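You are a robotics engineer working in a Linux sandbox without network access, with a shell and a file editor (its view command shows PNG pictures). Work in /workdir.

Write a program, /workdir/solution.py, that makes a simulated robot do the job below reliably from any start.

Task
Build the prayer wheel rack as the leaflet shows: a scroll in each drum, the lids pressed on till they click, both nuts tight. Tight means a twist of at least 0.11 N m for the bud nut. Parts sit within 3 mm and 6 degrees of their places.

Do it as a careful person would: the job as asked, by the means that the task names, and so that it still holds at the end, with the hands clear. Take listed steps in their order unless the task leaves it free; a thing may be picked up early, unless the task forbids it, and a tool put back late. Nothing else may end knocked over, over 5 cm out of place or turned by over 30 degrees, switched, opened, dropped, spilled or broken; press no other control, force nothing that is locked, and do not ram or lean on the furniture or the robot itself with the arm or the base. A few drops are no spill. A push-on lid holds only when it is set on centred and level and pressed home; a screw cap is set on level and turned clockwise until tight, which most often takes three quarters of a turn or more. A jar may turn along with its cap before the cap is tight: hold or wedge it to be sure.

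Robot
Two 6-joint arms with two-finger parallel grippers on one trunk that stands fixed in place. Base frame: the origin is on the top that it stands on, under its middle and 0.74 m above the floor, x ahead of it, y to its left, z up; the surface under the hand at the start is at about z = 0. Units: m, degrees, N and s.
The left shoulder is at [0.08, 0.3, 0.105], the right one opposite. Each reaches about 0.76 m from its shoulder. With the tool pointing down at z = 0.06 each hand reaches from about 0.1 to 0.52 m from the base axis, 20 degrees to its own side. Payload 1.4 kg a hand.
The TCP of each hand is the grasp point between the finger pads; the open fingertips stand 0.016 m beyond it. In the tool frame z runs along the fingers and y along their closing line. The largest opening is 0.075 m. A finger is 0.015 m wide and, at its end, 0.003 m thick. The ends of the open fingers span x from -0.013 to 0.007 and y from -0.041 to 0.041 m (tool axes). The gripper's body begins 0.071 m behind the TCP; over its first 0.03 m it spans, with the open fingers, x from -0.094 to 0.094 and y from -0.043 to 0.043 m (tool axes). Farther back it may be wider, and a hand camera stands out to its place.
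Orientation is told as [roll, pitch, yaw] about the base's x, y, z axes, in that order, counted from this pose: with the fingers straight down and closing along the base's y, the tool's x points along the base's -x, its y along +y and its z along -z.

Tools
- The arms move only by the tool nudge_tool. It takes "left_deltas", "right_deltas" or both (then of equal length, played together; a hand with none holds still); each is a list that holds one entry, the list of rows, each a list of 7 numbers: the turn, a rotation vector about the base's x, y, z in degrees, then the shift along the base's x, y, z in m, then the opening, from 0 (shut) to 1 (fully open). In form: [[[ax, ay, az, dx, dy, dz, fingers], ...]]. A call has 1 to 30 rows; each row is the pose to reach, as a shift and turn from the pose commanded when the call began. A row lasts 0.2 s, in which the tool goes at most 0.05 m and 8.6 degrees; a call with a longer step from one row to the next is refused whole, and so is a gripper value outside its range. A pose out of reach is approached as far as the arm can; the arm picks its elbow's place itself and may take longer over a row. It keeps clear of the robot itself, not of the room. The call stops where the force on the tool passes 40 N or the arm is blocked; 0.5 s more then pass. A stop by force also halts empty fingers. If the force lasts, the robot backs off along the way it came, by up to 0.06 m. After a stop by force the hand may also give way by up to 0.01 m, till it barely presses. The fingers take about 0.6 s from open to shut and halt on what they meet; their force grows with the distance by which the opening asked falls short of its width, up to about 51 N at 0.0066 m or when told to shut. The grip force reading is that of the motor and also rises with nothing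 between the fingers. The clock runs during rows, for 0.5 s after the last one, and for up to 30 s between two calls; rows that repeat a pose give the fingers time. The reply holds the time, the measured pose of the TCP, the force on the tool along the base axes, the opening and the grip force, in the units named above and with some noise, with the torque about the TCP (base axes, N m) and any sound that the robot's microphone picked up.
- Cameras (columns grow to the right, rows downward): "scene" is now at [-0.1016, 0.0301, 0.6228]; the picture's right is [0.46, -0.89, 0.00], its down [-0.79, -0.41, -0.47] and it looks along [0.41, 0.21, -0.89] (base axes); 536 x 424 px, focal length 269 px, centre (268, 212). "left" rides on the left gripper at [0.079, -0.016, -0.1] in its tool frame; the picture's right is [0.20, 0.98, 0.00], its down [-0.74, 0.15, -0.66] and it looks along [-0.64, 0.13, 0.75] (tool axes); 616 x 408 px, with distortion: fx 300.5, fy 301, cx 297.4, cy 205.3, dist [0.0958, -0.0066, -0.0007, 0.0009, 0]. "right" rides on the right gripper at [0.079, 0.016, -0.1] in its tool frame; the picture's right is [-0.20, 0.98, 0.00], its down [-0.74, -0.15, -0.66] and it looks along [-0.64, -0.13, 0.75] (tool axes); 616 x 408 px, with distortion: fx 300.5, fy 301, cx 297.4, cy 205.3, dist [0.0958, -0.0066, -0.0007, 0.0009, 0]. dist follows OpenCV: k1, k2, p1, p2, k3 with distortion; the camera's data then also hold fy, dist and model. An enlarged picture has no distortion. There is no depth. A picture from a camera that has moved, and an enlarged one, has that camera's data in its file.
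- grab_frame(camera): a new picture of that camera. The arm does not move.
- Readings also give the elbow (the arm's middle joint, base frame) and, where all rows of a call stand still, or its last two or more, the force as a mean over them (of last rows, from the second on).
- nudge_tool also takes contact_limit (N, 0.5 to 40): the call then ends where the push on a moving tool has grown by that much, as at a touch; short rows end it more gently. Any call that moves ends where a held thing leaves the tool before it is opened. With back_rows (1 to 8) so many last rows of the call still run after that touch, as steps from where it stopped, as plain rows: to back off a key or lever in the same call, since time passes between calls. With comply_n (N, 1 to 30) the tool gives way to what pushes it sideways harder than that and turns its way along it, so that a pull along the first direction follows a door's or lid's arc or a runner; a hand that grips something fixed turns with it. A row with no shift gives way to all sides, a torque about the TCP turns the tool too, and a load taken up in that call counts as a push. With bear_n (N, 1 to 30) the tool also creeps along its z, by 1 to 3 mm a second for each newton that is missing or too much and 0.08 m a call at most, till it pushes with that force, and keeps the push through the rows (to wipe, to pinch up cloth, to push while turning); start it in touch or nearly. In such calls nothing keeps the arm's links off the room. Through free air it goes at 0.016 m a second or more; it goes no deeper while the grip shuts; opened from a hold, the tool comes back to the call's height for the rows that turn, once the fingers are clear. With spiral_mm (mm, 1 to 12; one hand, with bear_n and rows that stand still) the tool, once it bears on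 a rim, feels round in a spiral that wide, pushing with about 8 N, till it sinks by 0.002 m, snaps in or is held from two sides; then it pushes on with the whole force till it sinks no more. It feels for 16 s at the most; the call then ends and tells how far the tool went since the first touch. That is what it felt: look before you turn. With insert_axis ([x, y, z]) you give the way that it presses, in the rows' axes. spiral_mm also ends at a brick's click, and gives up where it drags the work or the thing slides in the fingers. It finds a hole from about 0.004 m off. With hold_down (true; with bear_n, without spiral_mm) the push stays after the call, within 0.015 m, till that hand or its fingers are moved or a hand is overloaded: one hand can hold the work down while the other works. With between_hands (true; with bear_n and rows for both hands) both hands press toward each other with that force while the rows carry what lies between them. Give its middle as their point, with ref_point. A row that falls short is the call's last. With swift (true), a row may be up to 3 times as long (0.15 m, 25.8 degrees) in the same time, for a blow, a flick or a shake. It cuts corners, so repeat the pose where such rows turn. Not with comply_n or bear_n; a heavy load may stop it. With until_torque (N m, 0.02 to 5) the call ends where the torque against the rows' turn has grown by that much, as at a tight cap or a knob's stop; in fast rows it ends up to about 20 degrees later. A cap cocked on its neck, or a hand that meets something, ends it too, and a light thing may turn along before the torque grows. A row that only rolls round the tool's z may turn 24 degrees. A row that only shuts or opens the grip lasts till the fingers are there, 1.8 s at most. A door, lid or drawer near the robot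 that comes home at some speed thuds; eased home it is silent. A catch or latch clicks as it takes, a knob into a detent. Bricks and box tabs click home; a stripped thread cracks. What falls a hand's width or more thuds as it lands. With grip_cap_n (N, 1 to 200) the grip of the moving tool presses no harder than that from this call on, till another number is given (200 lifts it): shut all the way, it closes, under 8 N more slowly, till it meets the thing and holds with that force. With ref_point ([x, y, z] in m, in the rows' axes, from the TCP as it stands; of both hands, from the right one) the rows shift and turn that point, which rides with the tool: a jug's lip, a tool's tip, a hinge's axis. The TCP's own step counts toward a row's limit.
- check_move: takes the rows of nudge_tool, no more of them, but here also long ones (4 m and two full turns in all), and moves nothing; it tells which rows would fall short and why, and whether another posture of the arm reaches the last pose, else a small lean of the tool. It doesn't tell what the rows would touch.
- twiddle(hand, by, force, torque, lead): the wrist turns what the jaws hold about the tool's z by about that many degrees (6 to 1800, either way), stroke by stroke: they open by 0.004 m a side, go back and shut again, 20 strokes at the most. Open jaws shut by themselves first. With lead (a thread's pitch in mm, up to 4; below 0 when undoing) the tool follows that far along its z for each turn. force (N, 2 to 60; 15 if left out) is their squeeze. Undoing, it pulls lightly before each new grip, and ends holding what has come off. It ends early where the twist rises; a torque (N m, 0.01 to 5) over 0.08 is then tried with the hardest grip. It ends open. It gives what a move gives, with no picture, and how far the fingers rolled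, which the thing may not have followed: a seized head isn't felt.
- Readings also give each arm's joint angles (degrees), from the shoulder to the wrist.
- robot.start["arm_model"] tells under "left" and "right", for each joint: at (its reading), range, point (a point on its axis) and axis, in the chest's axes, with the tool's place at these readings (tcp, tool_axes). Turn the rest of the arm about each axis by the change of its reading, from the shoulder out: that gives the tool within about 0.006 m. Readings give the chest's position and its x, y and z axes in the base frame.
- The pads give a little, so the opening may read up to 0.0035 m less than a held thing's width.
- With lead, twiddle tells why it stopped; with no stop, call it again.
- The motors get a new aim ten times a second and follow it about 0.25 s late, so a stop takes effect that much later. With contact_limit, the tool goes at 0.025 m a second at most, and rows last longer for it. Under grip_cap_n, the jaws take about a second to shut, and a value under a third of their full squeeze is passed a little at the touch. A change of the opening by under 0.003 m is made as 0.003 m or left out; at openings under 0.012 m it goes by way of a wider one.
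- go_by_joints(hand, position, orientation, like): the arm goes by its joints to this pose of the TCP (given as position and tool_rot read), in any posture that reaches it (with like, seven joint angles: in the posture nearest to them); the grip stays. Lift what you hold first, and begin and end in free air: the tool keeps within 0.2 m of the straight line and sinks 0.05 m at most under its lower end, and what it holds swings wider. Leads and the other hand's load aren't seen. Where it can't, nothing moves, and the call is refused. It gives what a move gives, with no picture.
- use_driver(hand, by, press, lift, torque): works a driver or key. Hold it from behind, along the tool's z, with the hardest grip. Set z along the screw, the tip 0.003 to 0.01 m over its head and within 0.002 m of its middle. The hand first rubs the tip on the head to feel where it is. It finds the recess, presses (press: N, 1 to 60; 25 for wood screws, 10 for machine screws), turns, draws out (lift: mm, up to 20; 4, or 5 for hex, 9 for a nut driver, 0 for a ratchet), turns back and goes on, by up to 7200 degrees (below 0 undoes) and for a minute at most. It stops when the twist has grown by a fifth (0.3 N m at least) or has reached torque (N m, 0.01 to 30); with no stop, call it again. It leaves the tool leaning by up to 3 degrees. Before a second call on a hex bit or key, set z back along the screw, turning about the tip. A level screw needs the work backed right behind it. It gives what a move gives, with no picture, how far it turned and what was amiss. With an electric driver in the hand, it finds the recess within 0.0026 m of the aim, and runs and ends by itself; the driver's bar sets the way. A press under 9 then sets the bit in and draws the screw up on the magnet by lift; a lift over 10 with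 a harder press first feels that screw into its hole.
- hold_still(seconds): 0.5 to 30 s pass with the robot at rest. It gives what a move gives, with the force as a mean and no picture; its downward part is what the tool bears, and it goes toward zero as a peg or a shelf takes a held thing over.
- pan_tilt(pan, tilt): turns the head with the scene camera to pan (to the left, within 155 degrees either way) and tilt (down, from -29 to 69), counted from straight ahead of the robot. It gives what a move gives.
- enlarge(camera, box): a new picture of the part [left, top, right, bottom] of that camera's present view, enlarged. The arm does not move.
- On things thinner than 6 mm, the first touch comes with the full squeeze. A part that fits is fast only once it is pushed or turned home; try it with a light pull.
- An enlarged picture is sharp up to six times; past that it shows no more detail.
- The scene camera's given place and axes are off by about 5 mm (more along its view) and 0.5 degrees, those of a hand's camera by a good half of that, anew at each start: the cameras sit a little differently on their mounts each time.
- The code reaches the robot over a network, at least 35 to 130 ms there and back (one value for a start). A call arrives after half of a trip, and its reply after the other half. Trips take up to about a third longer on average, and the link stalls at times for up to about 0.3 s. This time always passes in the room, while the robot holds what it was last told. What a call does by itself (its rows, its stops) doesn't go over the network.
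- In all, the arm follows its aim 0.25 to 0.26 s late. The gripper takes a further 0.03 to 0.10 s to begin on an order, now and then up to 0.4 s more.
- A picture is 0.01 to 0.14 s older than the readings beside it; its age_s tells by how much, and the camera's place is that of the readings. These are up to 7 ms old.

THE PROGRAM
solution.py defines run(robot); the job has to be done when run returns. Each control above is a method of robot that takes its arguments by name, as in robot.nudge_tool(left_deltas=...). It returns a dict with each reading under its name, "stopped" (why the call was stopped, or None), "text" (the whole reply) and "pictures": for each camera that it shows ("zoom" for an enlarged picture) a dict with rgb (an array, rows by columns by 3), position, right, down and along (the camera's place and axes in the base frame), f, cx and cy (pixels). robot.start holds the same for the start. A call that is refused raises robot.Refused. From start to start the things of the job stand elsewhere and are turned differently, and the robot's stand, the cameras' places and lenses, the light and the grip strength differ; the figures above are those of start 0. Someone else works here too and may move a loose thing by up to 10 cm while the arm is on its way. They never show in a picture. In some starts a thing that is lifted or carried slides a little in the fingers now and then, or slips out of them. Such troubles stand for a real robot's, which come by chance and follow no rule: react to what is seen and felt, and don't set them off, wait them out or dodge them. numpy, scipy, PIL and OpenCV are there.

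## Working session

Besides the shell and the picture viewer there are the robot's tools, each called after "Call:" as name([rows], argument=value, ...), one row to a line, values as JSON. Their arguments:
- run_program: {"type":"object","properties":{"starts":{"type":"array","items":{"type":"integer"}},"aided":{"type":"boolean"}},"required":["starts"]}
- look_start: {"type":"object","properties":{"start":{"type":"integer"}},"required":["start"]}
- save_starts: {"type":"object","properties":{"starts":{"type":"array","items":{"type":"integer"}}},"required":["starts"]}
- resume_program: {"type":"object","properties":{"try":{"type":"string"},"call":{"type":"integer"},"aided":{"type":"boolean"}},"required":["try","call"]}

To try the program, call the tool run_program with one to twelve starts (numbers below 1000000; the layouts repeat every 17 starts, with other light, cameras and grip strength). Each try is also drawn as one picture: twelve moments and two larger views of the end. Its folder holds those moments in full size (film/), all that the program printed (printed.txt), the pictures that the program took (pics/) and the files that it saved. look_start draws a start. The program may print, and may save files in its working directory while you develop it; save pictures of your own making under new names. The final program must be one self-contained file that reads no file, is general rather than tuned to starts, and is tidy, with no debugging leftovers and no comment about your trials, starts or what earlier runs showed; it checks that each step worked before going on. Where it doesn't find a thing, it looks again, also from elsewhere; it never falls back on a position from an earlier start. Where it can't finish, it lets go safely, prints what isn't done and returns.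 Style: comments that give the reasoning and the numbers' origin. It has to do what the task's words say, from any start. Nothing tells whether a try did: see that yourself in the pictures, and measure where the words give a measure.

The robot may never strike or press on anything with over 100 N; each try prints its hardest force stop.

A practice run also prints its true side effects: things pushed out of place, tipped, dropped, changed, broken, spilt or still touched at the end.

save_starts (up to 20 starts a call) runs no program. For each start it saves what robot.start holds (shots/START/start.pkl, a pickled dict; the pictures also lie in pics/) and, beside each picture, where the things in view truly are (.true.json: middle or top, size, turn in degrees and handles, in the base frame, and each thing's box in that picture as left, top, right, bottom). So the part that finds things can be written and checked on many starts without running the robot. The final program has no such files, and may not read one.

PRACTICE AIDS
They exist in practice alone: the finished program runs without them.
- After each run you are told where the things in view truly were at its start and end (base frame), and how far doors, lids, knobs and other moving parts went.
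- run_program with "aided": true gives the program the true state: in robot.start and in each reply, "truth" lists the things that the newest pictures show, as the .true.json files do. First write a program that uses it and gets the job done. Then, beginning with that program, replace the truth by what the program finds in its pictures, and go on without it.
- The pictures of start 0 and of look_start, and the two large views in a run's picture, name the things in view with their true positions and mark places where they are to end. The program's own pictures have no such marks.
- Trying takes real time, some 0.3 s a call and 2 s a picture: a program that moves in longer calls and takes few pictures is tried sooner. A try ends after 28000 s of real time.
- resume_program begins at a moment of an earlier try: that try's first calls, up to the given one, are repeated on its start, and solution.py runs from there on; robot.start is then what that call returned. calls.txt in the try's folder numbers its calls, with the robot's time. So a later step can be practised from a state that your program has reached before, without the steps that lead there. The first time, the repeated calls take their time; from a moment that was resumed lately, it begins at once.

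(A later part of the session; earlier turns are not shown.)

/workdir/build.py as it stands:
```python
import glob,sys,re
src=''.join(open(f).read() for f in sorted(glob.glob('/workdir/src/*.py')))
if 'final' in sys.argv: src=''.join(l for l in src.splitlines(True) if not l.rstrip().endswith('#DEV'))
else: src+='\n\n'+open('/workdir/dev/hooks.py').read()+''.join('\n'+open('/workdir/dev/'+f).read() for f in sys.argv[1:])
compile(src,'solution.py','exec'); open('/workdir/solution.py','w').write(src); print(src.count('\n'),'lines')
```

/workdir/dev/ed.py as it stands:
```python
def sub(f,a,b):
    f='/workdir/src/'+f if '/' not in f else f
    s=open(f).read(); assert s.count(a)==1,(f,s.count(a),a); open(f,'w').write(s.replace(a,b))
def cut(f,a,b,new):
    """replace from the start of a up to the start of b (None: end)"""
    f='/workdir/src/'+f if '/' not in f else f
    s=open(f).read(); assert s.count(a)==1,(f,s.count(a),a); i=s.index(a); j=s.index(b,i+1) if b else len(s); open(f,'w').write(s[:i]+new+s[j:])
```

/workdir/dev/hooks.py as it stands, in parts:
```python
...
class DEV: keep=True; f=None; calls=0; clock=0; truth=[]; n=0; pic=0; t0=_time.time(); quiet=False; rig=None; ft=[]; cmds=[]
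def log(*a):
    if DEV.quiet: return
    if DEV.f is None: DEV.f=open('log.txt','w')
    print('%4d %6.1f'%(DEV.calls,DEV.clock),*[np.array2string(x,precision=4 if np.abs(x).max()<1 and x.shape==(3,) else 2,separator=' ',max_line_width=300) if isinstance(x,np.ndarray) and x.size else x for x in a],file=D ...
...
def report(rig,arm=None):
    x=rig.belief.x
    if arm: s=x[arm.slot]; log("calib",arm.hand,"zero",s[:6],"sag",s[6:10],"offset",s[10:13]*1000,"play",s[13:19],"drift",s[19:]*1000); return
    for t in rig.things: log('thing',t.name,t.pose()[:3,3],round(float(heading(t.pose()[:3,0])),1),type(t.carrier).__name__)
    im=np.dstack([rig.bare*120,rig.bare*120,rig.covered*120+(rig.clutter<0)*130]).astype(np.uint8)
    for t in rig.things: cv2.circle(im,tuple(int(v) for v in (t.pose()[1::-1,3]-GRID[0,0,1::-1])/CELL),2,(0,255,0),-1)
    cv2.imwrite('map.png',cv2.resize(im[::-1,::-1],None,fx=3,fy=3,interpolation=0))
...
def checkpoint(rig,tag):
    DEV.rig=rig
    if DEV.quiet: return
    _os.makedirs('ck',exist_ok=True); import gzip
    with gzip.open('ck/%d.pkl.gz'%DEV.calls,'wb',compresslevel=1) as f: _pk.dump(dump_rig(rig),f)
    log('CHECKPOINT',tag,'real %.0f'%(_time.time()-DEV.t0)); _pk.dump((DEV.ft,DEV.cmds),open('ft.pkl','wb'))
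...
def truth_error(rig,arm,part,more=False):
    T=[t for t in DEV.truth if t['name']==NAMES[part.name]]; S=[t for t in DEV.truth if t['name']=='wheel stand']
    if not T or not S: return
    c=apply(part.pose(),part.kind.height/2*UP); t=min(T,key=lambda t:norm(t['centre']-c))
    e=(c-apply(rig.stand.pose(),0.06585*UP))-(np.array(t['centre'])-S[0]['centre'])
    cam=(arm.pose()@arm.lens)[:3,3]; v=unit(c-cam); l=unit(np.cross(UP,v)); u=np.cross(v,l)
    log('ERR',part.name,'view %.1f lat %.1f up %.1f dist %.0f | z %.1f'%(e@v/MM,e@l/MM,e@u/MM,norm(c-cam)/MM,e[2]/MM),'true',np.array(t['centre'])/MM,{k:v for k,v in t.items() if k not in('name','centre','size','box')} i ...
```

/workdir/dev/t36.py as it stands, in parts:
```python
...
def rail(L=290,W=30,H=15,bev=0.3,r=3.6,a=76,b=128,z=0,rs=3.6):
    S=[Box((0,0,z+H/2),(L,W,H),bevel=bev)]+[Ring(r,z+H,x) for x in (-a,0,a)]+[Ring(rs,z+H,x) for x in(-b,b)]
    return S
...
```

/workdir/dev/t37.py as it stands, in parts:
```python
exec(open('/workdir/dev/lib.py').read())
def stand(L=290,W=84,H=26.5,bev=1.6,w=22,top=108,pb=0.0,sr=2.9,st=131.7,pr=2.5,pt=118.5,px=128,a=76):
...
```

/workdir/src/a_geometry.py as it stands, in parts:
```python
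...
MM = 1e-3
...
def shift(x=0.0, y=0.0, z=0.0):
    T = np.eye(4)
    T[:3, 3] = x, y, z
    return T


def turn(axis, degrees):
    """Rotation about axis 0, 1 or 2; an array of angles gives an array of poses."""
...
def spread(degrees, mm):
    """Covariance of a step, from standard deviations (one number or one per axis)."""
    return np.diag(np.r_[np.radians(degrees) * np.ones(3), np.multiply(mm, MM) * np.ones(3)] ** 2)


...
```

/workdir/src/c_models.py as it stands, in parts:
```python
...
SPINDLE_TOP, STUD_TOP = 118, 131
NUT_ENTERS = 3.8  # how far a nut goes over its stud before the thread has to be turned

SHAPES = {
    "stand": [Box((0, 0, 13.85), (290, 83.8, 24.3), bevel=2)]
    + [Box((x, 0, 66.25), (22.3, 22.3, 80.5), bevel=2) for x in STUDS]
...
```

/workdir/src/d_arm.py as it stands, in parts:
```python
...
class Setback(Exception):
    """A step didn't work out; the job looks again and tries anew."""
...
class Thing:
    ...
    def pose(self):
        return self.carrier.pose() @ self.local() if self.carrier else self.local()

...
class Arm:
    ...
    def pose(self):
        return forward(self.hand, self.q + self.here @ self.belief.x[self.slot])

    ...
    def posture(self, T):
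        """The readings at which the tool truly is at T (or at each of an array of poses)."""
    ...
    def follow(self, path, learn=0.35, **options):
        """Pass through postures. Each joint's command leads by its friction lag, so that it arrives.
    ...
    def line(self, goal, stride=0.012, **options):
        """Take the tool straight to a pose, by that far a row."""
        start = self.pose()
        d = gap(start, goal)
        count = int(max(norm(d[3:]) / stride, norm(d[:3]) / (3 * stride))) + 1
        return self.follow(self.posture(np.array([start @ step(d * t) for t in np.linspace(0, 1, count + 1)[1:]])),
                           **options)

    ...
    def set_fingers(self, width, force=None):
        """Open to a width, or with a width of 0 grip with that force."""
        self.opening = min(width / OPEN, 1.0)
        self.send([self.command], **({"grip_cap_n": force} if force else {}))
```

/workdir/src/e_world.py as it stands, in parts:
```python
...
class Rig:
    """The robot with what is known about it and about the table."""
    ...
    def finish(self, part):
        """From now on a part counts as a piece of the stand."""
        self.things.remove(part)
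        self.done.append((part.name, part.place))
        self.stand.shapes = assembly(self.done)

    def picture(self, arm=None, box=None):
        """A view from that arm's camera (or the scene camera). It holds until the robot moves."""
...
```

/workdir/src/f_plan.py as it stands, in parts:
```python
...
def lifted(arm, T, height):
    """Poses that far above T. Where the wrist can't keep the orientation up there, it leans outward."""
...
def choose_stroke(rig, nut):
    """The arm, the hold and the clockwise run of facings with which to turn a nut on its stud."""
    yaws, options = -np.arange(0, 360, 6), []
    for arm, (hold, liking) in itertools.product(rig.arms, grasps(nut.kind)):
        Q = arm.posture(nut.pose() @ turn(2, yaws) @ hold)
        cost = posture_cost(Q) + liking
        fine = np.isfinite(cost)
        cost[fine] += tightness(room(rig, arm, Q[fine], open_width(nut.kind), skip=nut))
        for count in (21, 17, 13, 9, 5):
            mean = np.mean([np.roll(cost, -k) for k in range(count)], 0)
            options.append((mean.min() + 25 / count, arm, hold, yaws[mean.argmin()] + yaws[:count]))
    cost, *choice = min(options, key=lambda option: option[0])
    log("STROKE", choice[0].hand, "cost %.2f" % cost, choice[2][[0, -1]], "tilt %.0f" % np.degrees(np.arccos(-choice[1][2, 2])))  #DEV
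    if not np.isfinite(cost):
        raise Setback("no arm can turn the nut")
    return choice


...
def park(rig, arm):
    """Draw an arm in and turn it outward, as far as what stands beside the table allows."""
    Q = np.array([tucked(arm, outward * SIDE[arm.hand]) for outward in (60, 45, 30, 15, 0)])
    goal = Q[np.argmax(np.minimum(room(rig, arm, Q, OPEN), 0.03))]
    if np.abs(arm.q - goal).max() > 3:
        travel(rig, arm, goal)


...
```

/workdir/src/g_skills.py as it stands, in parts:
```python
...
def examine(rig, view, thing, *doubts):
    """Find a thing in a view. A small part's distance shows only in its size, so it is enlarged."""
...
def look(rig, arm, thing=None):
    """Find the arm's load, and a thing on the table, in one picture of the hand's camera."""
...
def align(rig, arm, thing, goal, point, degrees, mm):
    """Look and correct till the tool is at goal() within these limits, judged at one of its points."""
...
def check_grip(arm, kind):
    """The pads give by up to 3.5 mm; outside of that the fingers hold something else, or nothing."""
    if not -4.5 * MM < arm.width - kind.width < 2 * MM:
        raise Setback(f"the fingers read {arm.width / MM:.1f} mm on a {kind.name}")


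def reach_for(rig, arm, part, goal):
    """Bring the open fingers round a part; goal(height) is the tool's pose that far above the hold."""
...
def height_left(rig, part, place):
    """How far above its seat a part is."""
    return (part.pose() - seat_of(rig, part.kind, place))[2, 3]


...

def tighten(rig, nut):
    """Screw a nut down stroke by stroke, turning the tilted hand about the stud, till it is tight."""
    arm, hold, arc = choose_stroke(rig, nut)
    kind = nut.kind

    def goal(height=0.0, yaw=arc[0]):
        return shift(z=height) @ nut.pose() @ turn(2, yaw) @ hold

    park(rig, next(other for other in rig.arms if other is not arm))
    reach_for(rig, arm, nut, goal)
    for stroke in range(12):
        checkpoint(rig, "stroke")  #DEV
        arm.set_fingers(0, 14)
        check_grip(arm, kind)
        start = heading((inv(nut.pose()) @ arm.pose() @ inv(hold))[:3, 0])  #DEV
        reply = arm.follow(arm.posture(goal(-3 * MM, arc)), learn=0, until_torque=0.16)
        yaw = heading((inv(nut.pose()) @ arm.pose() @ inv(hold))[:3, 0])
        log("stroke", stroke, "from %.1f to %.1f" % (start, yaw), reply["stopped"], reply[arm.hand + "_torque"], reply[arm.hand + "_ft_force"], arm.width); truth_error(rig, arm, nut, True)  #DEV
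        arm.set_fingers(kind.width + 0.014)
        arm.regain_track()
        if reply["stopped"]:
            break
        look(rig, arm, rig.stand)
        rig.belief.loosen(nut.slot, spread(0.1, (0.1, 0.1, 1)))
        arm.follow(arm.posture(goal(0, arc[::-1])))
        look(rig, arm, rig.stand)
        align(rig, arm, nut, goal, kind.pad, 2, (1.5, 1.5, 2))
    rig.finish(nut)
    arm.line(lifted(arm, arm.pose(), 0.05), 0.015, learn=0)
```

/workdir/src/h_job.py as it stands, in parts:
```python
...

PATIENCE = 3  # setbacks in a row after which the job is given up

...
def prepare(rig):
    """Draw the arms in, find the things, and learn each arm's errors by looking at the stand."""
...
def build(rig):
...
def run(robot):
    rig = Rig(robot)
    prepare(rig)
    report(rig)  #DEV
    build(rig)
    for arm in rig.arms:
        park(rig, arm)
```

```bash
cd /workdir; cat > /tmp/e.py <<'EOF'
import sys; sys.path.insert(0,'/workdir/dev')
from ed import *
cut('g_skills.py','def tighten(rig, nut):',None,'''def tighten(rig, nut):
    """Screw a nut down stroke by stroke, turning the tilted hand about the stud, till it is tight."""
    arm, hold, arc = choose_stroke(rig, nut)
    kind = nut.kind

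    def goal(height=0.0, yaw=arc[0]):
        return shift(z=height) @ nut.pose() @ turn(2, yaw) @ hold

    def twist(yaws, height=-2 * MM, **options):
        """Turn through these facings, pressing down lightly, and read the torque about the stud."""
        reply = arm.follow(arm.posture(goal(height, np.array(yaws))), learn=0, **options)
        lever = (arm.pose() - nut.pose())[:3, 3]
        value = (reply[arm.hand + "_torque"] + np.cross(lever, reply[arm.hand + "_ft_force"]))[2]
        log("twist", "%.0f %.3f" % (arc[0] - yaws[-1], value), "width %.1f" % (arm.width / MM))  #DEV
        return value

    park(rig, next(other for other in rig.arms if other is not arm))
    reach_for(rig, arm, nut, goal)
    idle = [twist([yaw], 0) for yaw in arc[1:5]][1:]  # what the joints' friction alone reads
    arm.follow(arm.posture(goal(0, arc[4::-1])))
    for _ in range(int(TURNS * 360 / (arc[0] - arc[-1]))):
        checkpoint(rig, "stroke")  #DEV
        align(rig, arm, rig.stand, goal, kind.pad, 3, (2.2, 2.2, 2.5))
        examine(rig, rig.picture(arm), nut, spread(0.1, (0.05, 0.05, 0.5)))
        log("stroke", "height %.1f" % (height_left(rig, nut, nut.place) / MM), "idle %.3f" % np.median(idle)); truth_error(rig, arm, nut, True)  #DEV
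        # Each stroke begins as a short trial with a firm grip, under which the fingers slip only
        # at about 0.3 N m. If the nut is free, the rest is turned with a grip that slips at a third
        # of that, so that the loose stand isn't dragged round when the nut meets the rail.
        arm.set_fingers(0, 24)
        check_grip(arm, kind)
        yaw, extra = arc[2], [twist(arc[1:3]) - np.median(idle)]
        while extra[-1] > TIGHT / 2.5 and sorted([0] + extra)[-2] < TIGHT and len(extra) < 7:
            yaw -= 3
            extra.append(twist([yaw]) - np.median(idle))
        tight = sorted([0] + extra)[-2] >= TIGHT
        if not tight:
            twist(np.r_[yaw, arc[arc < yaw]], grip_cap_n=8)
        arm.set_fingers(kind.width + 0.012)
        if tight:
            break
        arm.follow(arm.posture(goal(0, arc[::-1])))
    else:
        raise Setback("the nut doesn't get tight")
    look(rig, arm, rig.stand)
    log("TIGHT", np.array(extra), "height %.1f" % (height_left(rig, nut, nut.place) / MM)); truth_error(rig, arm, nut, True)  #DEV
    if height_left(rig, nut, nut.place) > 2.5 * MM:
        raise Setback("the nut sticks above the rail")
    rig.finish(nut)
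    arm.line(lifted(arm, arm.pose(), 0.05), 0.015, learn=0)
''')
sub('c_models.py','''NUT_ENTERS = 3.8  # how far a nut goes over its stud before the thread has to be turned
''','''NUT_ENTERS = 3.8  # how far a nut goes over its stud before the thread has to be turned
TURNS = 9  # at most; at a pitch of 1 mm the rest of the way takes about six
TIGHT = 0.19  # N m: the 0.11 that is asked for, and more than twice the readings' noise on top
''')
sub('f_plan.py','yaws, options = -np.arange(0, 360, 6), []','yaws, options = -np.arange(0, 360, 7.5), []')
sub('f_plan.py','for count in (21, 17, 13, 9, 5):','for count in (25, 21, 17, 13, 9, 6):')
sub('f_plan.py','mean.min() + 25 / count','mean.min() + 25 / count')
sub('h_job.py','PATIENCE = 3 ','PATIENCE = 4 ')
sub('h_job.py','''    rig = Rig(robot)
    prepare(rig)
    report(rig)  #DEV
    build(rig)
    for arm in rig.arms:
        park(rig, arm)
''','''    rig = Rig(robot)
    try:
        prepare(rig)
        report(rig)  #DEV
        build(rig)
        for arm in rig.arms:
            park(rig, arm)
        log("FINISHED", "real %.0f cpu %.0f" % (_time.time() - DEV.t0, _time.process_time()))  #DEV
    except Exception:  #DEV
        import traceback; log("CRASH", traceback.format_exc().replace("\\n", " | ")[-900:]); checkpoint(rig, "crash")  #DEV
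''')
EOF
python /tmp/e.py; sed -i 's/SETBACK|ERR|threaded/SETBACK|ERR|TIGHT|FINISHED|threaded/' sg; ./res 020_start1 742
```

```text
1889 lines
```

```bash
cd /workdir; python build.py; python -c "import solution"; cp -r src bak/src_022
```

```text
1884 lines
```

Call:
run_program(starts=[102,104,105,106,107,108,109,111,112,113,114,115], aided=true)

```text
start 102: the program did not end by itself; ended at 69 s after 91 calls; force stops 0; side effects: none; picture: runs/022_start102/film.png
truly, at the start (base frame, m): wheel stand middle [0.3, 0.317, 0.066], turned -86.0 degrees; bearing bush middle [0.42, 0.344, 0.005], turned -75.0 degrees; wheel drum middle [0.221, 0.556, 0.024], turned -74.0 degrees; wheel drum middle [0.128, 0.564, 0.024], turned 137.0 degrees; paper scroll middle [0.396, -0.169, 0.019], turned -11.0 degrees; bearing bush middle [0.141, 0.05, 0.005], turned 70.0 degrees; wheel drum middle [0.039, 0.089, 0.024], turned 95.0 degrees; paper scroll middle [0.128, -0.022, 0.019], turned 138.0 degrees; top rail middle [0.193, 0.238, 0.008], turned -94.0 degrees; drum lid middle [0.347, 0.053, 0.013], turned 57.0 degrees; drum lid middle [0.342, -0.09, 0.013], turned 156.0 degrees; bud nut middle [0.338, 0.68, 0.014], turned -168.0 degrees; bud nut middle [0.239, -0.127, 0.014], turned 79.0 degrees; lid middle [0.545, -0.33, 0.104], turned -90.0 degrees; cinnabar jar middle [0.545, -0.33, 0.054], turned -90.0 degrees; leaflet middle [0.594, 0.163, 0.133], turned -94.0 degrees
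truly, at the end (base frame, m): wheel stand middle [0.3, 0.317, 0.066], turned -86.0 degrees; bearing bush middle [0.42, 0.344, 0.005], turned -75.0 degrees; wheel drum middle [0.221, 0.556, 0.024], turned -74.0 degrees; paper scroll middle [0.186, 0.436, 0.019], turned 136.0 degrees; bearing bush middle [0.226, 0.627, 0.005], turned 36.0 degrees; wheel drum middle [0.128, 0.564, 0.024], turned 137.0 degrees; paper scroll middle [0.396, -0.169, 0.019], turned -11.0 degrees; bearing bush middle [0.141, 0.05, 0.005], turned 70.0 degrees; wheel drum middle [0.039, 0.089, 0.024], turned 95.0 degrees; paper scroll middle [0.128, -0.022, 0.019], turned 138.0 degrees; top rail middle [0.193, 0.238, 0.008], turned -94.0 degrees; drum lid middle [0.337, 0.55, 0.013], turned 27.0 degrees; drum lid middle [0.347, 0.053, 0.013], turned 57.0 degrees; drum lid middle [0.342, -0.09, 0.013], turned 156.0 degrees; bud nut middle [0.338, 0.68, 0.014], turned -168.0 degrees; bud nut middle [0.239, -0.127, 0.014], turned 79.0 degrees

start 104: the program ran to its end; ended at 222 s after 194 calls; force stops 0; side effects: pw bush is still touched; picture: runs/022_start104/film.png
truly, at the start (base frame, m): wheel stand middle [0.29, -0.23, 0.066], turned -90.0 degrees; bearing bush middle [0.08, -0.088, 0.005], turned 145.0 degrees; wheel drum middle [0.129, -0.163, 0.024], turned 11.0 degrees; paper scroll middle [0.398, -0.124, 0.019], turned 126.0 degrees; bearing bush middle [0.374, 0.187, 0.005], turned -33.0 degrees; wheel drum middle [0.242, -0.011, 0.024], turned 130.0 degrees; paper scroll middle [0.334, -0.604, 0.019], turned 180.0 degrees; bearing bush middle [0.412, -0.23, 0.005], turned 46.0 degrees; wheel drum middle [0.349, -0.507, 0.024], turned -57.0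 degrees; paper scroll middle [0.317, -0.43, 0.019], turned -20.0 degrees; top rail middle [0.202, -0.236, 0.008], turned -85.0 degrees; drum lid middle [0.184, 0.106, 0.013], turned 73.0 degrees; drum lid middle [0.037, -0.56, 0.013], turned -60.0 degrees; drum lid middle [0.163, -0.574, 0.013], turned -35.0 degrees; bud nut middle [0.315, 0.106, 0.014], turned 118.0 degrees; leaflet middle [0.575, -0.248, 0.133], turned -98.0 degrees
truly, at the end (base frame, m): wheel stand middle [0.29, -0.23, 0.066], turned -90.0 degrees; bearing bush middle [0.077, -0.087, 0.065], turned 144.0 degrees; wheel drum middle [0.129, -0.163, 0.024], turned 11.0 degrees; paper scroll middle [0.398, -0.124, 0.019], turned 126.0 degrees; bearing bush middle [0.374, 0.187, 0.005], turned -33.0 degrees; wheel drum middle [0.242, -0.011, 0.024], turned 130.0 degrees; paper scroll middle [0.334, -0.604, 0.019], turned 180.0 degrees; bearing bush middle [0.412, -0.23, 0.005], turned 46.0 degrees; wheel drum middle [0.349, -0.507, 0.024], turned -57.0 degrees; paper scroll middle [0.317, -0.43, 0.019], turned -20.0 degrees; top rail middle [0.202, -0.236, 0.008], turned -85.0 degrees; drum lid middle [0.184, 0.106, 0.013], turned 73.0 degrees; drum lid middle [0.037, -0.56, 0.013], turned -60.0 degrees; drum lid middle [0.163, -0.574, 0.013], turned -35.0 degrees; bud nut middle [0.315, 0.106, 0.014], turned 118.0 degrees; bud nut middle [0.201, -0.419, 0.014], turned 89.0 degrees

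start 105: the program ran to its end; ended at 1010 s after 1025 calls; force stops 0; side effects: pw nut is still touched; picture: runs/022_start105/film.png
truly, at the start (base frame, m): wheel stand middle [0.297, -0.235, 0.066], turned -90.0 degrees; bearing bush middle [0.376, -0.192, 0.005], turned 137.0 degrees; wheel drum middle [0.355, -0.027, 0.024], turned -137.0 degrees; paper scroll middle [0.342, 0.115, 0.019], turned -10.0 degrees; bearing bush middle [0.435, -0.002, 0.005], turned -71.0 degrees; wheel drum middle [0.469, -0.187, 0.024], turned 49.0 degrees; paper scroll middle [0.096, -0.165, 0.019], turned 37.0 degrees; bearing bush middle [0.171, -0.484, 0.005], turned -59.0 degrees; wheel drum middle [0.101, -0.489, 0.024], turned -111.0 degrees; paper scroll middle [0.409, -0.489, 0.019], turned 164.0 degrees; top rail middle [0.207, -0.225, 0.008], turned -95.0 degrees; drum lid middle [0.171, 0.084, 0.013], turned 148.0 degrees; drum lid middle [0.357, -0.587, 0.013], turned -15.0 degrees; drum lid middle [0.252, -0.664, 0.013], turned -65.0 degrees; bud nut middle [0.057, -0.061, 0.014], turned 114.0 degrees; bud nut middle [0.15, -0.672, 0.014], turned 157.0 degrees
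truly, at the end (base frame, m): wheel stand middle [0.298, -0.235, 0.066], turned -90.0 degrees; wheel drum middle [0.297, -0.235, 0.059], turned -156.0 degrees; wheel drum middle [0.297, -0.159, 0.059], turned 103.0 degrees; paper scroll middle [0.297, -0.16, 0.057], turned 58.0 degrees; wheel drum middle [0.297, -0.311, 0.059], turned 37.0 degrees; paper scroll middle [0.299, -0.235, 0.057], turned -167.0 degrees; top rail middle [0.297, -0.235, 0.114], turned -90.0 degrees; drum lid middle [0.297, -0.159, 0.09], turned 25.0 degrees; bud nut middle [0.057, -0.07, 0.073], turned 114.0 degrees; bud nut middle [0.297, -0.107, 0.135], turned -57.0 degrees

start 106: the program ran to its end; ended at 245 s after 234 calls; force stops 0; side effects: none; picture: runs/022_start106/film.png
truly, at the start (base frame, m): wheel stand middle [0.362, -0.205, 0.066], turned -47.0 degrees; bearing bush middle [0.387, -0.111, 0.005], turned -160.0 degrees; wheel drum middle [0.16, -0.015, 0.024], turned -84.0 degrees; paper scroll middle [0.074, 0.072, 0.019], turned 55.0 degrees; bearing bush middle [0.206, -0.273, 0.005], turned 86.0 degrees; wheel drum middle [0.013, -0.175, 0.024], turned -52.0 degrees; paper scroll middle [0.301, -0.39, 0.019], turned -20.0 degrees; wheel drum middle [0.752, -0.379, 0.024], turned 121.0 degrees; paper scroll middle [0.48, -0.173, 0.019], turned -163.0 degrees; top rail middle [0.31, -0.276, 0.008], turned 136.0 degrees; drum lid middle [0.077, -0.058, 0.013], turned 176.0 degrees; drum lid middle [0.658, -0.226, 0.013], turned 98.0 degrees; drum lid middle [0.571, -0.5, 0.013], turned -127.0 degrees; bud nut middle [0.243, -0.036, 0.014], turned 117.0 degrees; bud nut middle [0.656, -0.537, 0.014], turned -126.0 degrees; lid middle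 [0.194, 0.421, 0.065], turned -45.0 degrees
truly, at the end (base frame, m): wheel stand middle [0.362, -0.205, 0.066], turned -47.0 degrees; bearing bush middle [0.414, -0.261, 0.031], turned 135.0 degrees; paper scroll middle [0.074, 0.072, 0.019], turned 55.0 degrees; bearing bush middle [0.363, -0.206, 0.031], turned 37.0 degrees; wheel drum middle [0.013, -0.175, 0.024], turned -52.0 degrees; paper scroll middle [0.301, -0.39, 0.019], turned -20.0 degrees; bearing bush middle [0.311, -0.15, 0.031], turned -26.0 degrees; wheel drum middle [0.752, -0.379, 0.024], turned 121.0 degrees; paper scroll middle [0.48, -0.173, 0.019], turned -163.0 degrees; top rail middle [0.31, -0.276, 0.008], turned 136.0 degrees; drum lid middle [0.077, -0.058, 0.013], turned 176.0 degrees; drum lid middle [0.658, -0.226, 0.013], turned 98.0 degrees; drum lid middle [0.571, -0.5, 0.013], turned -127.0 degrees; bud nut middle [0.243, -0.036, 0.014], turned 117.0 degrees; bud nut middle [0.656, -0.537, 0.014], turned -126.0 degrees

start 107: the program ran to its end; ended at 331 s after 529 calls; force stops 0; side effects: none; picture: runs/022_start107/film.png
truly, at the start (base frame, m): wheel stand middle [0.296, 0.26, 0.066], turned -87.0 degrees; bearing bush middle [0.088, 0.557, 0.005], turned -52.0 degrees; wheel drum middle [0.385, 0.46, 0.024], turned 3.0 degrees; paper scroll middle [0.208, 0.711, 0.019], turned -178.0 degrees; wheel drum middle [0.249, 0.497, 0.024], turned 40.0 degrees; paper scroll middle [0.205, -0.241, 0.019], turned 119.0 degrees; bearing bush middle [0.147, 0.295, 0.005], turned 165.0 degrees; wheel drum middle [0.258, -0.152, 0.024], turned -146.0 degrees; paper scroll middle [0.17, -0.13, 0.019], turned -152.0 degrees; top rail middle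 [0.197, 0.27, 0.008], turned -90.0 degrees; drum lid middle [0.27, 0.631, 0.013], turned -91.0 degrees; drum lid middle [0.13, 0.101, 0.013], turned -14.0 degrees; drum lid middle [0.315, 0.045, 0.013], turned -118.0 degrees; bud nut middle [0.453, 0.036, 0.014], turned -56.0 degrees; lid middle [0.545, -0.33, 0.104], turned -90.0 degrees; cinnabar jar middle [0.545, -0.33, 0.054], turned -90.0 degrees
truly, at the end (base frame, m): wheel stand middle [0.296, 0.26, 0.066], turned -87.0 degrees; bearing bush middle [0.301, 0.184, 0.031], turned 154.0 degrees; paper scroll middle [0.205, -0.241, 0.019], turned 119.0 degrees; bearing bush middle [0.147, 0.295, 0.005], turned 165.0 degrees; wheel drum middle [0.258, -0.152, 0.024], turned -146.0 degrees; paper scroll middle [0.17, -0.13, 0.019], turned -152.0 degrees; top rail middle [0.197, 0.27, 0.008], turned -90.0 degrees; drum lid middle [0.13, 0.101, 0.013], turned -14.0 degrees; drum lid middle [0.315, 0.045, 0.013], turned -118.0 degrees; bud nut middle [0.109, 0.414, 0.014], turned 139.0 degrees; bud nut middle [0.453, 0.036, 0.014], turned -56.0 degrees; lid middle [0.545, -0.33, 0.104], turned -90.0 degrees; cinnabar jar middle [0.545, -0.33, 0.054], turned -90.0 degrees; leaflet middle [0.598, 0.246, 0.133], turned -93.0 degrees

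start 108: the program ran to its end; ended at 927 s after 950 calls; force stops 0; side effects: none; picture: runs/022_start108/film.png
truly, at the start (base frame, m): wheel stand middle [0.286, 0.299, 0.066], turned 88.0 degrees; wheel drum middle [0.136, 0.473, 0.024], turned -77.0 degrees; paper scroll middle [0.332, 0.558, 0.019], turned 88.0 degrees; bearing bush middle [0.386, 0.272, 0.005], turned -137.0 degrees; wheel drum middle [0.152, 0.616, 0.024], turned -127.0 degrees; paper scroll middle [0.098, -0.084, 0.019], turned 154.0 degrees; bearing bush middle [0.218, -0.292, 0.005], turned 11.0 degrees; wheel drum middle [0.134, 0.2, 0.024], turned -73.0 degrees; paper scroll middle [0.527, -0.006, 0.019], turned 176.0 degrees; top rail middle [0.204, 0.269, 0.008], turned -91.0 degrees; drum lid middle [0.402, 0.347, 0.013], turned -139.0 degrees; drum lid middle [0.269, -0.084, 0.013], turned -16.0 degrees; drum lid middle [0.102, 0.016, 0.013], turned 156.0 degrees; bud nut middle [0.222, 0.677, 0.014], turned -19.0 degrees; bud nut middle [0.222, 0.041, 0.014], turned -24.0 degrees; lid middle [0.545, -0.33, 0.104], turned -90.0 degrees
truly, at the end (base frame, m): wheel stand middle [0.286, 0.299, 0.066], turned 88.0 degrees; wheel drum middle [0.286, 0.299, 0.059], turned -171.0 degrees; wheel drum middle [0.288, 0.374, 0.059], turned -134.0 degrees; wheel drum middle [0.284, 0.223, 0.059], turned -152.0 degrees; top rail middle [0.286, 0.299, 0.114], turned 89.0 degrees; drum lid middle [0.288, 0.374, 0.09], turned -169.0 degrees; drum lid middle [0.286, 0.299, 0.09], turned 48.0 degrees; drum lid middle [0.284, 0.223, 0.09], turned -139.0 degrees; bud nut middle [0.29, 0.427, 0.135], turned -19.0 degrees; bud nut middle [0.283, 0.171, 0.141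], turned -31.0 degrees; leaflet middle [0.554, 0.378, 0.133], turned -90.0 degrees

start 109: the program did not end by itself; ended at 39 s after 68 calls; force stops 0; side effects: none; picture: runs/022_start109/film.png
truly, at the start (base frame, m): wheel stand middle [0.29, 0.07, 0.066], turned -90.0 degrees; bearing bush middle [0.411, 0.181, 0.005], turned 57.0 degrees; wheel drum middle [0.225, 0.287, 0.024], turned -46.0 degrees; paper scroll middle [0.355, 0.516, 0.019], turned -108.0 degrees; wheel drum middle [0.394, 0.416, 0.024], turned -16.0 degrees; paper scroll middle [0.096, -0.003, 0.019], turned -134.0 degrees; bearing bush middle [0.078, 0.11, 0.005], turned 67.0 degrees; wheel drum middle [0.293, -0.256, 0.024], turned -133.0 degrees; paper scroll middle [0.389, -0.018, 0.019], turned -66.0 degrees; top rail middle [0.198, -0.033, 0.008], turned -86.0 degrees; drum lid middle [0.034, -0.114, 0.013], turned -3.0 degrees; drum lid middle [0.364, -0.136, 0.013], turned 174.0 degrees; bud nut middle [0.2, 0.166, 0.014], turned -111.0 degrees; bud nut middle [0.409, -0.277, 0.014], turned 114.0 degrees; lid middle [0.635, -0.43, 0.104], turned -90.0 degrees; lid middle [0.545, -0.53, 0.104], turned -90.0 degrees
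truly, at the end (base frame, m): wheel stand middle [0.29, 0.07, 0.066], turned -90.0 degrees; bearing bush middle [0.411, 0.181, 0.005], turned 57.0 degrees; wheel drum middle [0.225, 0.287, 0.024], turned -46.0 degrees; paper scroll middle [0.355, 0.516, 0.019], turned -108.0 degrees; bearing bush middle [0.261, 0.396, 0.005], turned 58.0 degrees; wheel drum middle [0.394, 0.416, 0.024], turned -16.0 degrees; paper scroll middle [0.096, -0.003, 0.019], turned -134.0 degrees; bearing bush middle [0.078, 0.11, 0.005], turned 67.0 degrees; wheel drum middle [0.293, -0.256, 0.024], turned -133.0 degrees; paper scroll middle [0.389, -0.018, 0.019], turned -66.0 degrees; top rail middle [0.198, -0.033, 0.008], turned -86.0 degrees; drum lid middle [0.157, 0.4, 0.013], turned -176.0 degrees; drum lid middle [0.034, -0.114, 0.013], turned -3.0 degrees; drum lid middle [0.364, -0.136, 0.013], turned 174.0 degrees; bud nut middle [0.2, 0.166, 0.014], turned -111.0 degrees; bud nut middle [0.409, -0.277, 0.014], turned 114.0 degrees

start 111: the program ran to its end; ended at 510 s after 613 calls; force stops 0; side effects: pw bush is still touched; picture: runs/022_start111/film.png
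truly, at the start (base frame, m): wheel stand middle [0.324, 0.155, 0.066], turned -163.0 degrees; bearing bush middle [0.259, 0.327, 0.005], turned 81.0 degrees; bearing bush middle [-0.002, 0.458, 0.005], turned -173.0 degrees; wheel drum middle [0.452, 0.339, 0.024], turned -170.0 degrees; paper scroll middle [0.363, -0.201, 0.019], turned -70.0 degrees; bearing bush middle [0.206, -0.298, 0.005], turned -87.0 degrees; wheel drum middle [0.119, -0.141, 0.024], turned -134.0 degrees; top rail middle [0.12, 0.077, 0.008], turned 92.0 degrees; drum lid middle [0.157, 0.305, 0.013], turned 135.0 degrees; drum lid middle [0.297, -0.039, 0.013], turned -62.0 degrees; drum lid middle [0.392, -0.366, 0.013], turned -1.0 degrees; bud nut middle [0.295, 0.422, 0.014], turned -104.0 degrees; bud nut middle [0.264, -0.186, 0.014], turned 67.0 degrees; lid middle [0.635, -0.43, 0.104], turned -90.0 degrees; lid middle [0.545, -0.53, 0.104], turned -90.0 degrees; ochre jar middle [0.635, -0.43, 0.054], turned -90.0 degrees
truly, at the end (base frame, m): wheel stand middle [0.324, 0.155, 0.066], turned -163.0 degrees; bearing bush middle [0.397, 0.177, 0.031], turned 62.0 degrees; bearing bush middle [0.254, 0.134, 0.13], turned 27.0 degrees; wheel drum middle [0.452, 0.339, 0.024], turned -170.0 degrees; paper scroll middle [0.363, -0.201, 0.019], turned -70.0 degrees; bearing bush middle [0.324, 0.155, 0.031], turned 10.0 degrees; wheel drum middle [0.119, -0.141, 0.024], turned -134.0 degrees; top rail middle [0.12, 0.077, 0.008], turned 92.0 degrees; drum lid middle [0.157, 0.305, 0.013], turned 135.0 degrees; drum lid middle [0.297, -0.039, 0.013], turned -62.0 degrees; drum lid middle [0.392, -0.366, 0.013], turned -1.0 degrees; bud nut middle [0.295, 0.422, 0.014], turned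 -104.0 degrees; bud nut middle [0.264, -0.186, 0.014], turned 67.0 degrees; leaflet middle [0.623, 0.078, 0.133], turned -83.0 degrees; lid middle [0.545, -0.53, 0.104], turned -90.0 degrees; cinnabar jar middle [0.545, -0.53, 0.054], turned -90.0 degrees

start 112: the program ran to its end; ended at 947 s after 926 calls; force stops 0; side effects: pw nut is still touched; picture: runs/022_start112/film.png
truly, at the start (base frame, m): wheel stand middle [0.335, 0.07, 0.066], turned 89.0 degrees; bearing bush middle [0.292, 0.573, 0.005], turned 75.0 degrees; wheel drum middle [0.231, 0.274, 0.024], turned -52.0 degrees; paper scroll middle [0.469, 0.323, 0.019], turned 96.0 degrees; paper scroll middle [0.243, -0.247, 0.019], turned 13.0 degrees; bearing bush middle [0.15, 0.031, 0.005], turned 96.0 degrees; wheel drum middle [0.223, -0.168, 0.024], turned 103.0 degrees; paper scroll middle [0.361, -0.256, 0.019], turned -159.0 degrees; top rail middle [0.228, 0.056, 0.008], turned -100.0 degrees; drum lid middle [0.314, 0.345, 0.013], turned 0.0 degrees; drum lid middle [0.371, -0.15, 0.013], turned -71.0 degrees; drum lid middle [0.304, -0.356, 0.013], turned -23.0 degrees; bud nut middle [0.115, 0.134, 0.014], turned 165.0 degrees; bud nut middle [0.154, -0.119, 0.014], turned 105.0 degrees; lid middle [0.635, -0.43, 0.104], turned -90.0 degrees; lid middle [0.545, -0.53, 0.104], turned -90.0 degrees
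truly, at the end (base frame, m): wheel stand middle [0.335, 0.07, 0.066], turned 89.0 degrees; wheel drum middle [0.334, -0.005, 0.059], turned -70.0 degrees; wheel drum middle [0.336, 0.146, 0.059], turned 158.0 degrees; wheel drum middle [0.335, 0.07, 0.059], turned 126.0 degrees; top rail middle [0.335, 0.07, 0.114], turned -91.0 degrees; drum lid middle [0.336, 0.146, 0.09], turned -30.0 degrees; drum lid middle [0.335, 0.07, 0.09], turned -46.0 degrees; drum lid middle [0.334, -0.005, 0.09], turned 30.0 degrees; bud nut middle [0.209, -0.002, 0.073], turned 117.0 degrees; leaflet middle [0.595, -0.01, 0.133], turned -75.0 degrees; lid middle [0.545, -0.53, 0.104], turned -90.0 degrees; cinnabar jar middle [0.545, -0.53, 0.054], turned -90.0 degrees

start 113: the program did not end by itself; ended at 99 s after 112 calls; force stops 0; side effects: none; picture: runs/022_start113/film.png
truly, at the start (base frame, m): wheel stand middle [0.29, -0.03, 0.066], turned -90.0 degrees; bearing bush middle [0.138, -0.041, 0.005], turned 87.0 degrees; wheel drum middle [0.327, 0.433, 0.024], turned 73.0 degrees; paper scroll middle [0.44, 0.256, 0.019], turned -9.0 degrees; bearing bush middle [0.374, 0.252, 0.005], turned -121.0 degrees; wheel drum middle [0.44, 0.34, 0.024], turned 12.0 degrees; bearing bush middle [0.452, -0.217, 0.005], turned -11.0 degrees; wheel drum middle [0.277, -0.295, 0.024], turned 32.0 degrees; paper scroll middle [0.127, -0.13, 0.019], turned 175.0 degrees; top rail middle [0.197, -0.03, 0.008], turned -90.0 degrees; drum lid middle [0.41, 0.101, 0.013], turned 17.0 degrees; drum lid middle [0.089, -0.522, 0.013], turned 8.0 degrees; drum lid middle [0.444, -0.346, 0.013], turned -48.0 degrees; bud nut middle [0.302, 0.167, 0.014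], turned 98.0 degrees; bud nut middle [0.414, -0.469, 0.014], turned 125.0 degrees; lid middle [0.585, 0.51, 0.065], turned -90.0 degrees
truly, at the end (base frame, m): wheel stand middle [0.29, -0.03, 0.066], turned -90.0 degrees; bearing bush middle [0.095, 0.028, 0.005], turned 88.0 degrees; paper scroll middle [0.44, 0.256, 0.019], turned -9.0 degrees; bearing bush middle [0.374, 0.252, 0.005], turned -121.0 degrees; wheel drum middle [0.44, 0.34, 0.024], turned 12.0 degrees; paper scroll middle [0.324, -0.543, 0.019], turned -20.0 degrees; bearing bush middle [0.452, -0.217, 0.005], turned -11.0 degrees; wheel drum middle [0.277, -0.295, 0.024], turned 32.0 degrees; paper scroll middle [0.127, -0.13, 0.019], turned 175.0 degrees; top rail middle [0.197, -0.03, 0.008], turned -90.0 degrees; drum lid middle [0.41, 0.101, 0.013], turned 17.0 degrees; drum lid middle [0.089, -0.522, 0.013], turned 8.0 degrees; drum lid middle [0.444, -0.346, 0.013], turned -48.0 degrees; bud nut middle [0.302, 0.167, 0.014], turned 98.0 degrees; bud nut middle [0.414, -0.469, 0.014], turned 125.0 degrees; lid middle [0.545, -0.63, 0.104], turned -90.0 degrees

start 114: the program ran to its end; ended at 202 s after 241 calls; force stops 0; side effects: none; picture: runs/022_start114/film.png
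truly, at the start (base frame, m): wheel stand middle [0.325, 0.311, 0.066], turned -74.0 degrees; wheel drum middle [0.13, 0.555, 0.024], turned 6.0 degrees; paper scroll middle [0.123, 0.468, 0.019], turned -66.0 degrees; wheel drum middle [0.27, 0.534, 0.024], turned 74.0 degrees; paper scroll middle [0.198, -0.131, 0.019], turned -99.0 degrees; bearing bush middle [0.141, 0.25, 0.005], turned -35.0 degrees; wheel drum middle [0.366, 0.06, 0.024], turned -76.0 degrees; paper scroll middle [0.288, -0.169, 0.019], turned -157.0 degrees; top rail middle [0.21, 0.279, 0.008], turned -89.0 degrees; drum lid middle [0.184, 0.752, 0.013], turned -90.0 degrees; drum lid middle [0.448, -0.001, 0.013], turned 168.0 degrees; drum lid middle [0.142, 0.05, 0.013], turned -156.0 degrees; bud nut middle [0.297, 0.63, 0.014], turned -2.0 degrees; bud nut middle [0.317, -0.018, 0.014], turned 130.0 degrees; lid middle [0.545, -0.33, 0.104], turned -90.0 degrees; cinnabar jar middle [0.545, -0.33, 0.054], turned -90.0 degrees
truly, at the end (base frame, m): wheel stand middle [0.325, 0.311, 0.066], turned -74.0 degrees; bearing bush middle [0.325, 0.311, 0.031], turned 22.0 degrees; wheel drum middle [0.13, 0.555, 0.024], turned 6.0 degrees; paper scroll middle [0.123, 0.468, 0.019], turned -66.0 degrees; bearing bush middle [0.132, 0.374, 0.005], turned -104.0 degrees; wheel drum middle [0.27, 0.534, 0.024], turned 74.0 degrees; paper scroll middle [0.198, -0.131, 0.019], turned -99.0 degrees; bearing bush middle [0.141, 0.25, 0.005], turned -35.0 degrees; wheel drum middle [0.366, 0.06, 0.024], turned -76.0 degrees; paper scroll middle [0.288, -0.169, 0.019], turned -157.0 degrees; top rail middle [0.21, 0.279, 0.008], turned -89.0 degrees; drum lid middle [0.448, -0.001, 0.013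], turned 168.0 degrees; drum lid middle [0.142, 0.05, 0.013], turned -156.0 degrees; bud nut middle [0.297, 0.63, 0.014], turned -2.0 degrees; bud nut middle [0.317, -0.018, 0.014], turned 130.0 degrees; lid middle [0.545, -0.33, 0.104], turned -90.0 degrees

start 115: the program ran to its end; ended at 717 s after 839 calls; force stops 0; side effects: pw lid is still touched; picture: runs/022_start115/film.png
truly, at the start (base frame, m): wheel stand middle [0.254, -0.301, 0.066], turned -90.0 degrees; bearing bush middle [0.228, 0.029, 0.005], turned 167.0 degrees; wheel drum middle [0.06, -0.133, 0.024], turned -175.0 degrees; paper scroll middle [0.149, 0.108, 0.019], turned -88.0 degrees; bearing bush middle [0.179, -0.156, 0.005], turned -152.0 degrees; wheel drum middle [0.307, 0.103, 0.024], turned 177.0 degrees; bearing bush middle [0.264, -0.529, 0.005], turned -91.0 degrees; wheel drum middle [0.201, -0.706, 0.024], turned 10.0 degrees; paper scroll middle [0.048, -0.786, 0.019], turned 135.0 degrees; top rail middle [0.382, -0.334, 0.008], turned 79.0 degrees; drum lid middle [0.374, -0.12, 0.013], turned -164.0 degrees; drum lid middle [0.292, -0.858, 0.013], turned 74.0 degrees; drum lid middle [0.176, -0.621, 0.013], turned 6.0 degrees; bud nut middle [0.437, -0.033, 0.014], turned -18.0 degrees; bud nut middle [0.295, -0.675, 0.014], turned 48.0 degrees; lid middle [0.585, 0.21, 0.065], turned -90.0 degrees
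truly, at the end (base frame, m): wheel stand middle [0.329, -0.355, 0.066], turned -66.0 degrees; wheel drum middle [0.329, -0.355, 0.059], turned 156.0 degrees; paper scroll middle [0.361, -0.424, 0.057], turned -162.0 degrees; wheel drum middle [0.36, -0.424, 0.059], turned 76.0 degrees; paper scroll middle [0.297, -0.286, 0.057], turned 69.0 degrees; bearing bush middle [0.298, -0.285, 0.031], turned 47.0 degrees; wheel drum middle [0.297, -0.286, 0.059], turned 173.0 degrees; top rail middle [0.429, -0.333, 0.008], turned 104.0 degrees; drum lid middle [0.329, -0.355, 0.09], turned -146.0 degrees; drum lid middle [0.181, -0.484, 0.192], turned 66.0 degrees; drum lid middle [0.297, -0.286, 0.09], turned 133.0 degrees; bud nut middle [0.437, -0.033, 0.014], turned -18.0 degrees; bud nut middle [0.295, -0.675, 0.014], turned 48.0 degrees; leaflet middle [0.611, -0.428, 0.133], turned -85.0 degrees
```

```bash
cd /workdir; for s in 102 109 113; do tail -n 3 runs/022_start$s/printed.txt | cut -c1-300; tail -n 2 runs/022_start$s/log.txt | cut -c1-200; done; dmesg 2>/dev/null | tail -5; for s in 102 104 105 106 107 108 109 111 112 113 114 115; do echo "== $s"; grep -E "SETBACK|CRASH|FINISHED|TIGHT" runs/022_start$s/log.txt | sed 's/CRASH.*|\(.*|.*|.*|.*|\)/CRASH \1/' | sed 's/  */ /g' | cut -c1-220; done
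```

```text
  90   66.6 calib right zero [-0.04  0.62 -0.27  0.12 -0.29 -1.7 ] sag [ 0.33 -0.04  0.24 -0.01] offset [-2.6   0.72  2.62] play [ 0.    0.    0.    0.01  0.   -0.02] drift [-0.1431  0.0749  0.0419]
  90   66.6 travel right way 0 of 16 rows 6 room 0.105 [69.06 31.46 35.66 82.33  1.77  4.3 ]
  58   29.0 fit bush scene OK share 0.85 n 81 maha 0.0 d [ 0.02  0.01  0.    0.    0.   -0.1 ] sd [1.29 1.46 2.3 ] f 1378 swell -0.05
  58   29.0 found bush [ 0.2614  0.3939 -0.    ] 9.557619863387312e-06
 112   94.4   like ['bush'] [ 0.6425 -0.713   0.0022] share 0.58 fill 0.82 spill 0.48 wood 0.20
 112   94.4 CHECKPOINT bush real 199
== 102
== 104
 75 89.0 SETBACK the bush isn't seen in the fingers
 105 122.6 SETBACK the bush isn't seen in the fingers
 134 155.0 SETBACK the bush isn't seen in the fingers
 163 187.9 SETBACK the bush isn't seen in the fingers
 194 221.9 SETBACK the bush isn't seen in the fingers
 194 221.9 CRASH ~~~~^^^^^^^^^^ | File "solution.py", line 1426, in look | raise Setback(f"the {arm.load.name} isn't seen in the fingers") | <run_path>.Setback: the bush isn't seen in the fingers | 
== 105
 169 153.3 SETBACK the bush isn't seen where it was
 742 813.5 TIGHT [0.23 0.23] height 0.5
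 755 825.9 SETBACK the nut isn't seen in the fingers
 821 872.5 SETBACK the nut isn't seen in the fingers
 889 918.0 SETBACK the nut isn't seen in the fingers
 957 963.5 SETBACK the nut isn't seen in the fingers
1025 1009.9 SETBACK the nut isn't seen in the fingers
1025 1009.9 CRASH ~~~~^^^^^^^^^^ | File "solution.py", line 1426, in look | raise Setback(f"the {arm.load.name} isn't seen in the fingers") | <run_path>.Setback: the nut isn't seen in the fingers | 
== 106
 182 211.2 SETBACK no clear way for the left arm
 195 217.8 SETBACK no clear way for the left arm
 210 227.2 SETBACK no clear way for the left arm
 222 235.5 SETBACK no clear way for the left arm
 234 244.4 SETBACK no clear way for the left arm
 234 244.4 CRASH ~~~~~~^^^^^^^^^^^^^^^^^^^^^^^^^^^^^^^^^^^^^^^^^^^^^^^^^^ | File "solution.py", line 1385, in travel | raise Setback(f"no clear way for the {arm.hand} arm") | <run_path>.Setback: no clear way for the left
== 107
 225 202.8 SETBACK the left arm stopped: stopped in row 14 (left hand): the arm was blocked (arm near the robot's body); the commanded pose is now the measured one
 302 237.5 SETBACK the left arm fell short
 379 268.9 SETBACK the left arm fell short
 455 300.2 SETBACK the left arm fell short
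 529 331.0 SETBACK the left arm fell short
 529 331.0 CRASH ^^^^^^^^^^ | File "solution.py", line 826, in follow | raise Setback(f"the {self.hand} arm fell short") | <run_path>.Setback: the left arm fell short | 
== 108
 679 746.9 TIGHT [0.13 0.17 0.2 0.16 0.12 0.23] height 0.3
 697 767.1 SETBACK a pose is out of reach
 737 786.0 SETBACK the nut can't be put on as it is held
 808 828.6 SETBACK a pose is out of reach
 859 860.3 SETBACK a pose is out of reach
 950 927.1 SETBACK a pose is out of reach
 950 927.1 CRASH ^^^^^^^^^^ | File "solution.py", line 810, in follow | raise Setback("a pose is out of reach") | <run_path>.Setback: a pose is out of reach | 
== 109
== 111
 121 128.8 SETBACK a pose is out of reach
 170 169.0 SETBACK a pose is out of reach
 324 298.1 SETBACK the left hand doesn't come to rest at the stand
 375 332.6 SETBACK the left hand doesn't come to rest at the stand
 436 379.7 SETBACK the left hand doesn't come to rest at the bush
 516 441.5 SETBACK the left hand doesn't come to rest at the stand
 613 509.9 SETBACK the left hand doesn't come to rest at the stand
 613 509.9 CRASH ^^^^^^^^^^^^^^^^^^^^^^^^^^^^^^^^^^^^^^^^^^^^^^^^^^^^^^^^^^^^^^^^^^^^^^^^^^ | File "solution.py", line 1441, in align | raise Setback(f"the {arm.hand} hand doesn't come to rest at the {thing.name}") | <ru
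== 112
 720 814.7 TIGHT [0.16 0.21 0.17 0.18 0.12 0.2 ] height 1.2
 738 837.8 SETBACK the nut can't be put on as it is held
 776 857.8 SETBACK the nut can't be put on as it is held
 832 892.5 SETBACK the nut can't be put on as it is held
 868 910.8 SETBACK the nut can't be put on as it is held
 926 946.3 SETBACK the nut can't be put on as it is held
 926 946.3 CRASH ~~~~~~^^^^^^^^^^^^^^^^^^^ | File "solution.py", line 1583, in put_on | raise Setback(f"the {kind.name} can't be put on as it is held") | <run_path>.Setback: the nut can't be put on as it is held | 
== 113
 73 74.1 SETBACK the bush isn't where the grasp was planned
== 114
 116 123.7 SETBACK the left arm fell short
 146 142.9 SETBACK the left arm fell short
 177 162.7 SETBACK the left arm fell short
 208 182.3 SETBACK the left arm fell short
 241 202.4 SETBACK the left arm fell short
 241 202.4 CRASH ^^^^^^^^^^ | File "solution.py", line 826, in follow | raise Setback(f"the {self.hand} arm fell short") | <run_path>.Setback: the left arm fell short | 
== 115
 180 174.3 SETBACK the right hand doesn't come to rest at the bush
 252 221.4 SETBACK the right hand doesn't come to rest at the bush
 319 266.8 SETBACK the right hand doesn't come to rest at the bush
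 691 632.1 SETBACK the lid didn't click
 695 639.9 SETBACK the right arm fell short
 744 656.9 SETBACK the lid can't be set down as it is held
 791 687.2 SETBACK the stand isn't where the way was planned
 839 710.0 SETBACK the lid can't be set down as it is held
 839 710.0 CRASH ~~~~~~~~^^^^^^^^^^^^^^^^^^^^^^^^^^^^^^^^^^^^^^^^^^^ | File "solution.py", line 1494, in set_down | raise Setback(f"the {part.name} can't be set down as it is held") | <run_path>.Setback: the lid can't be
```

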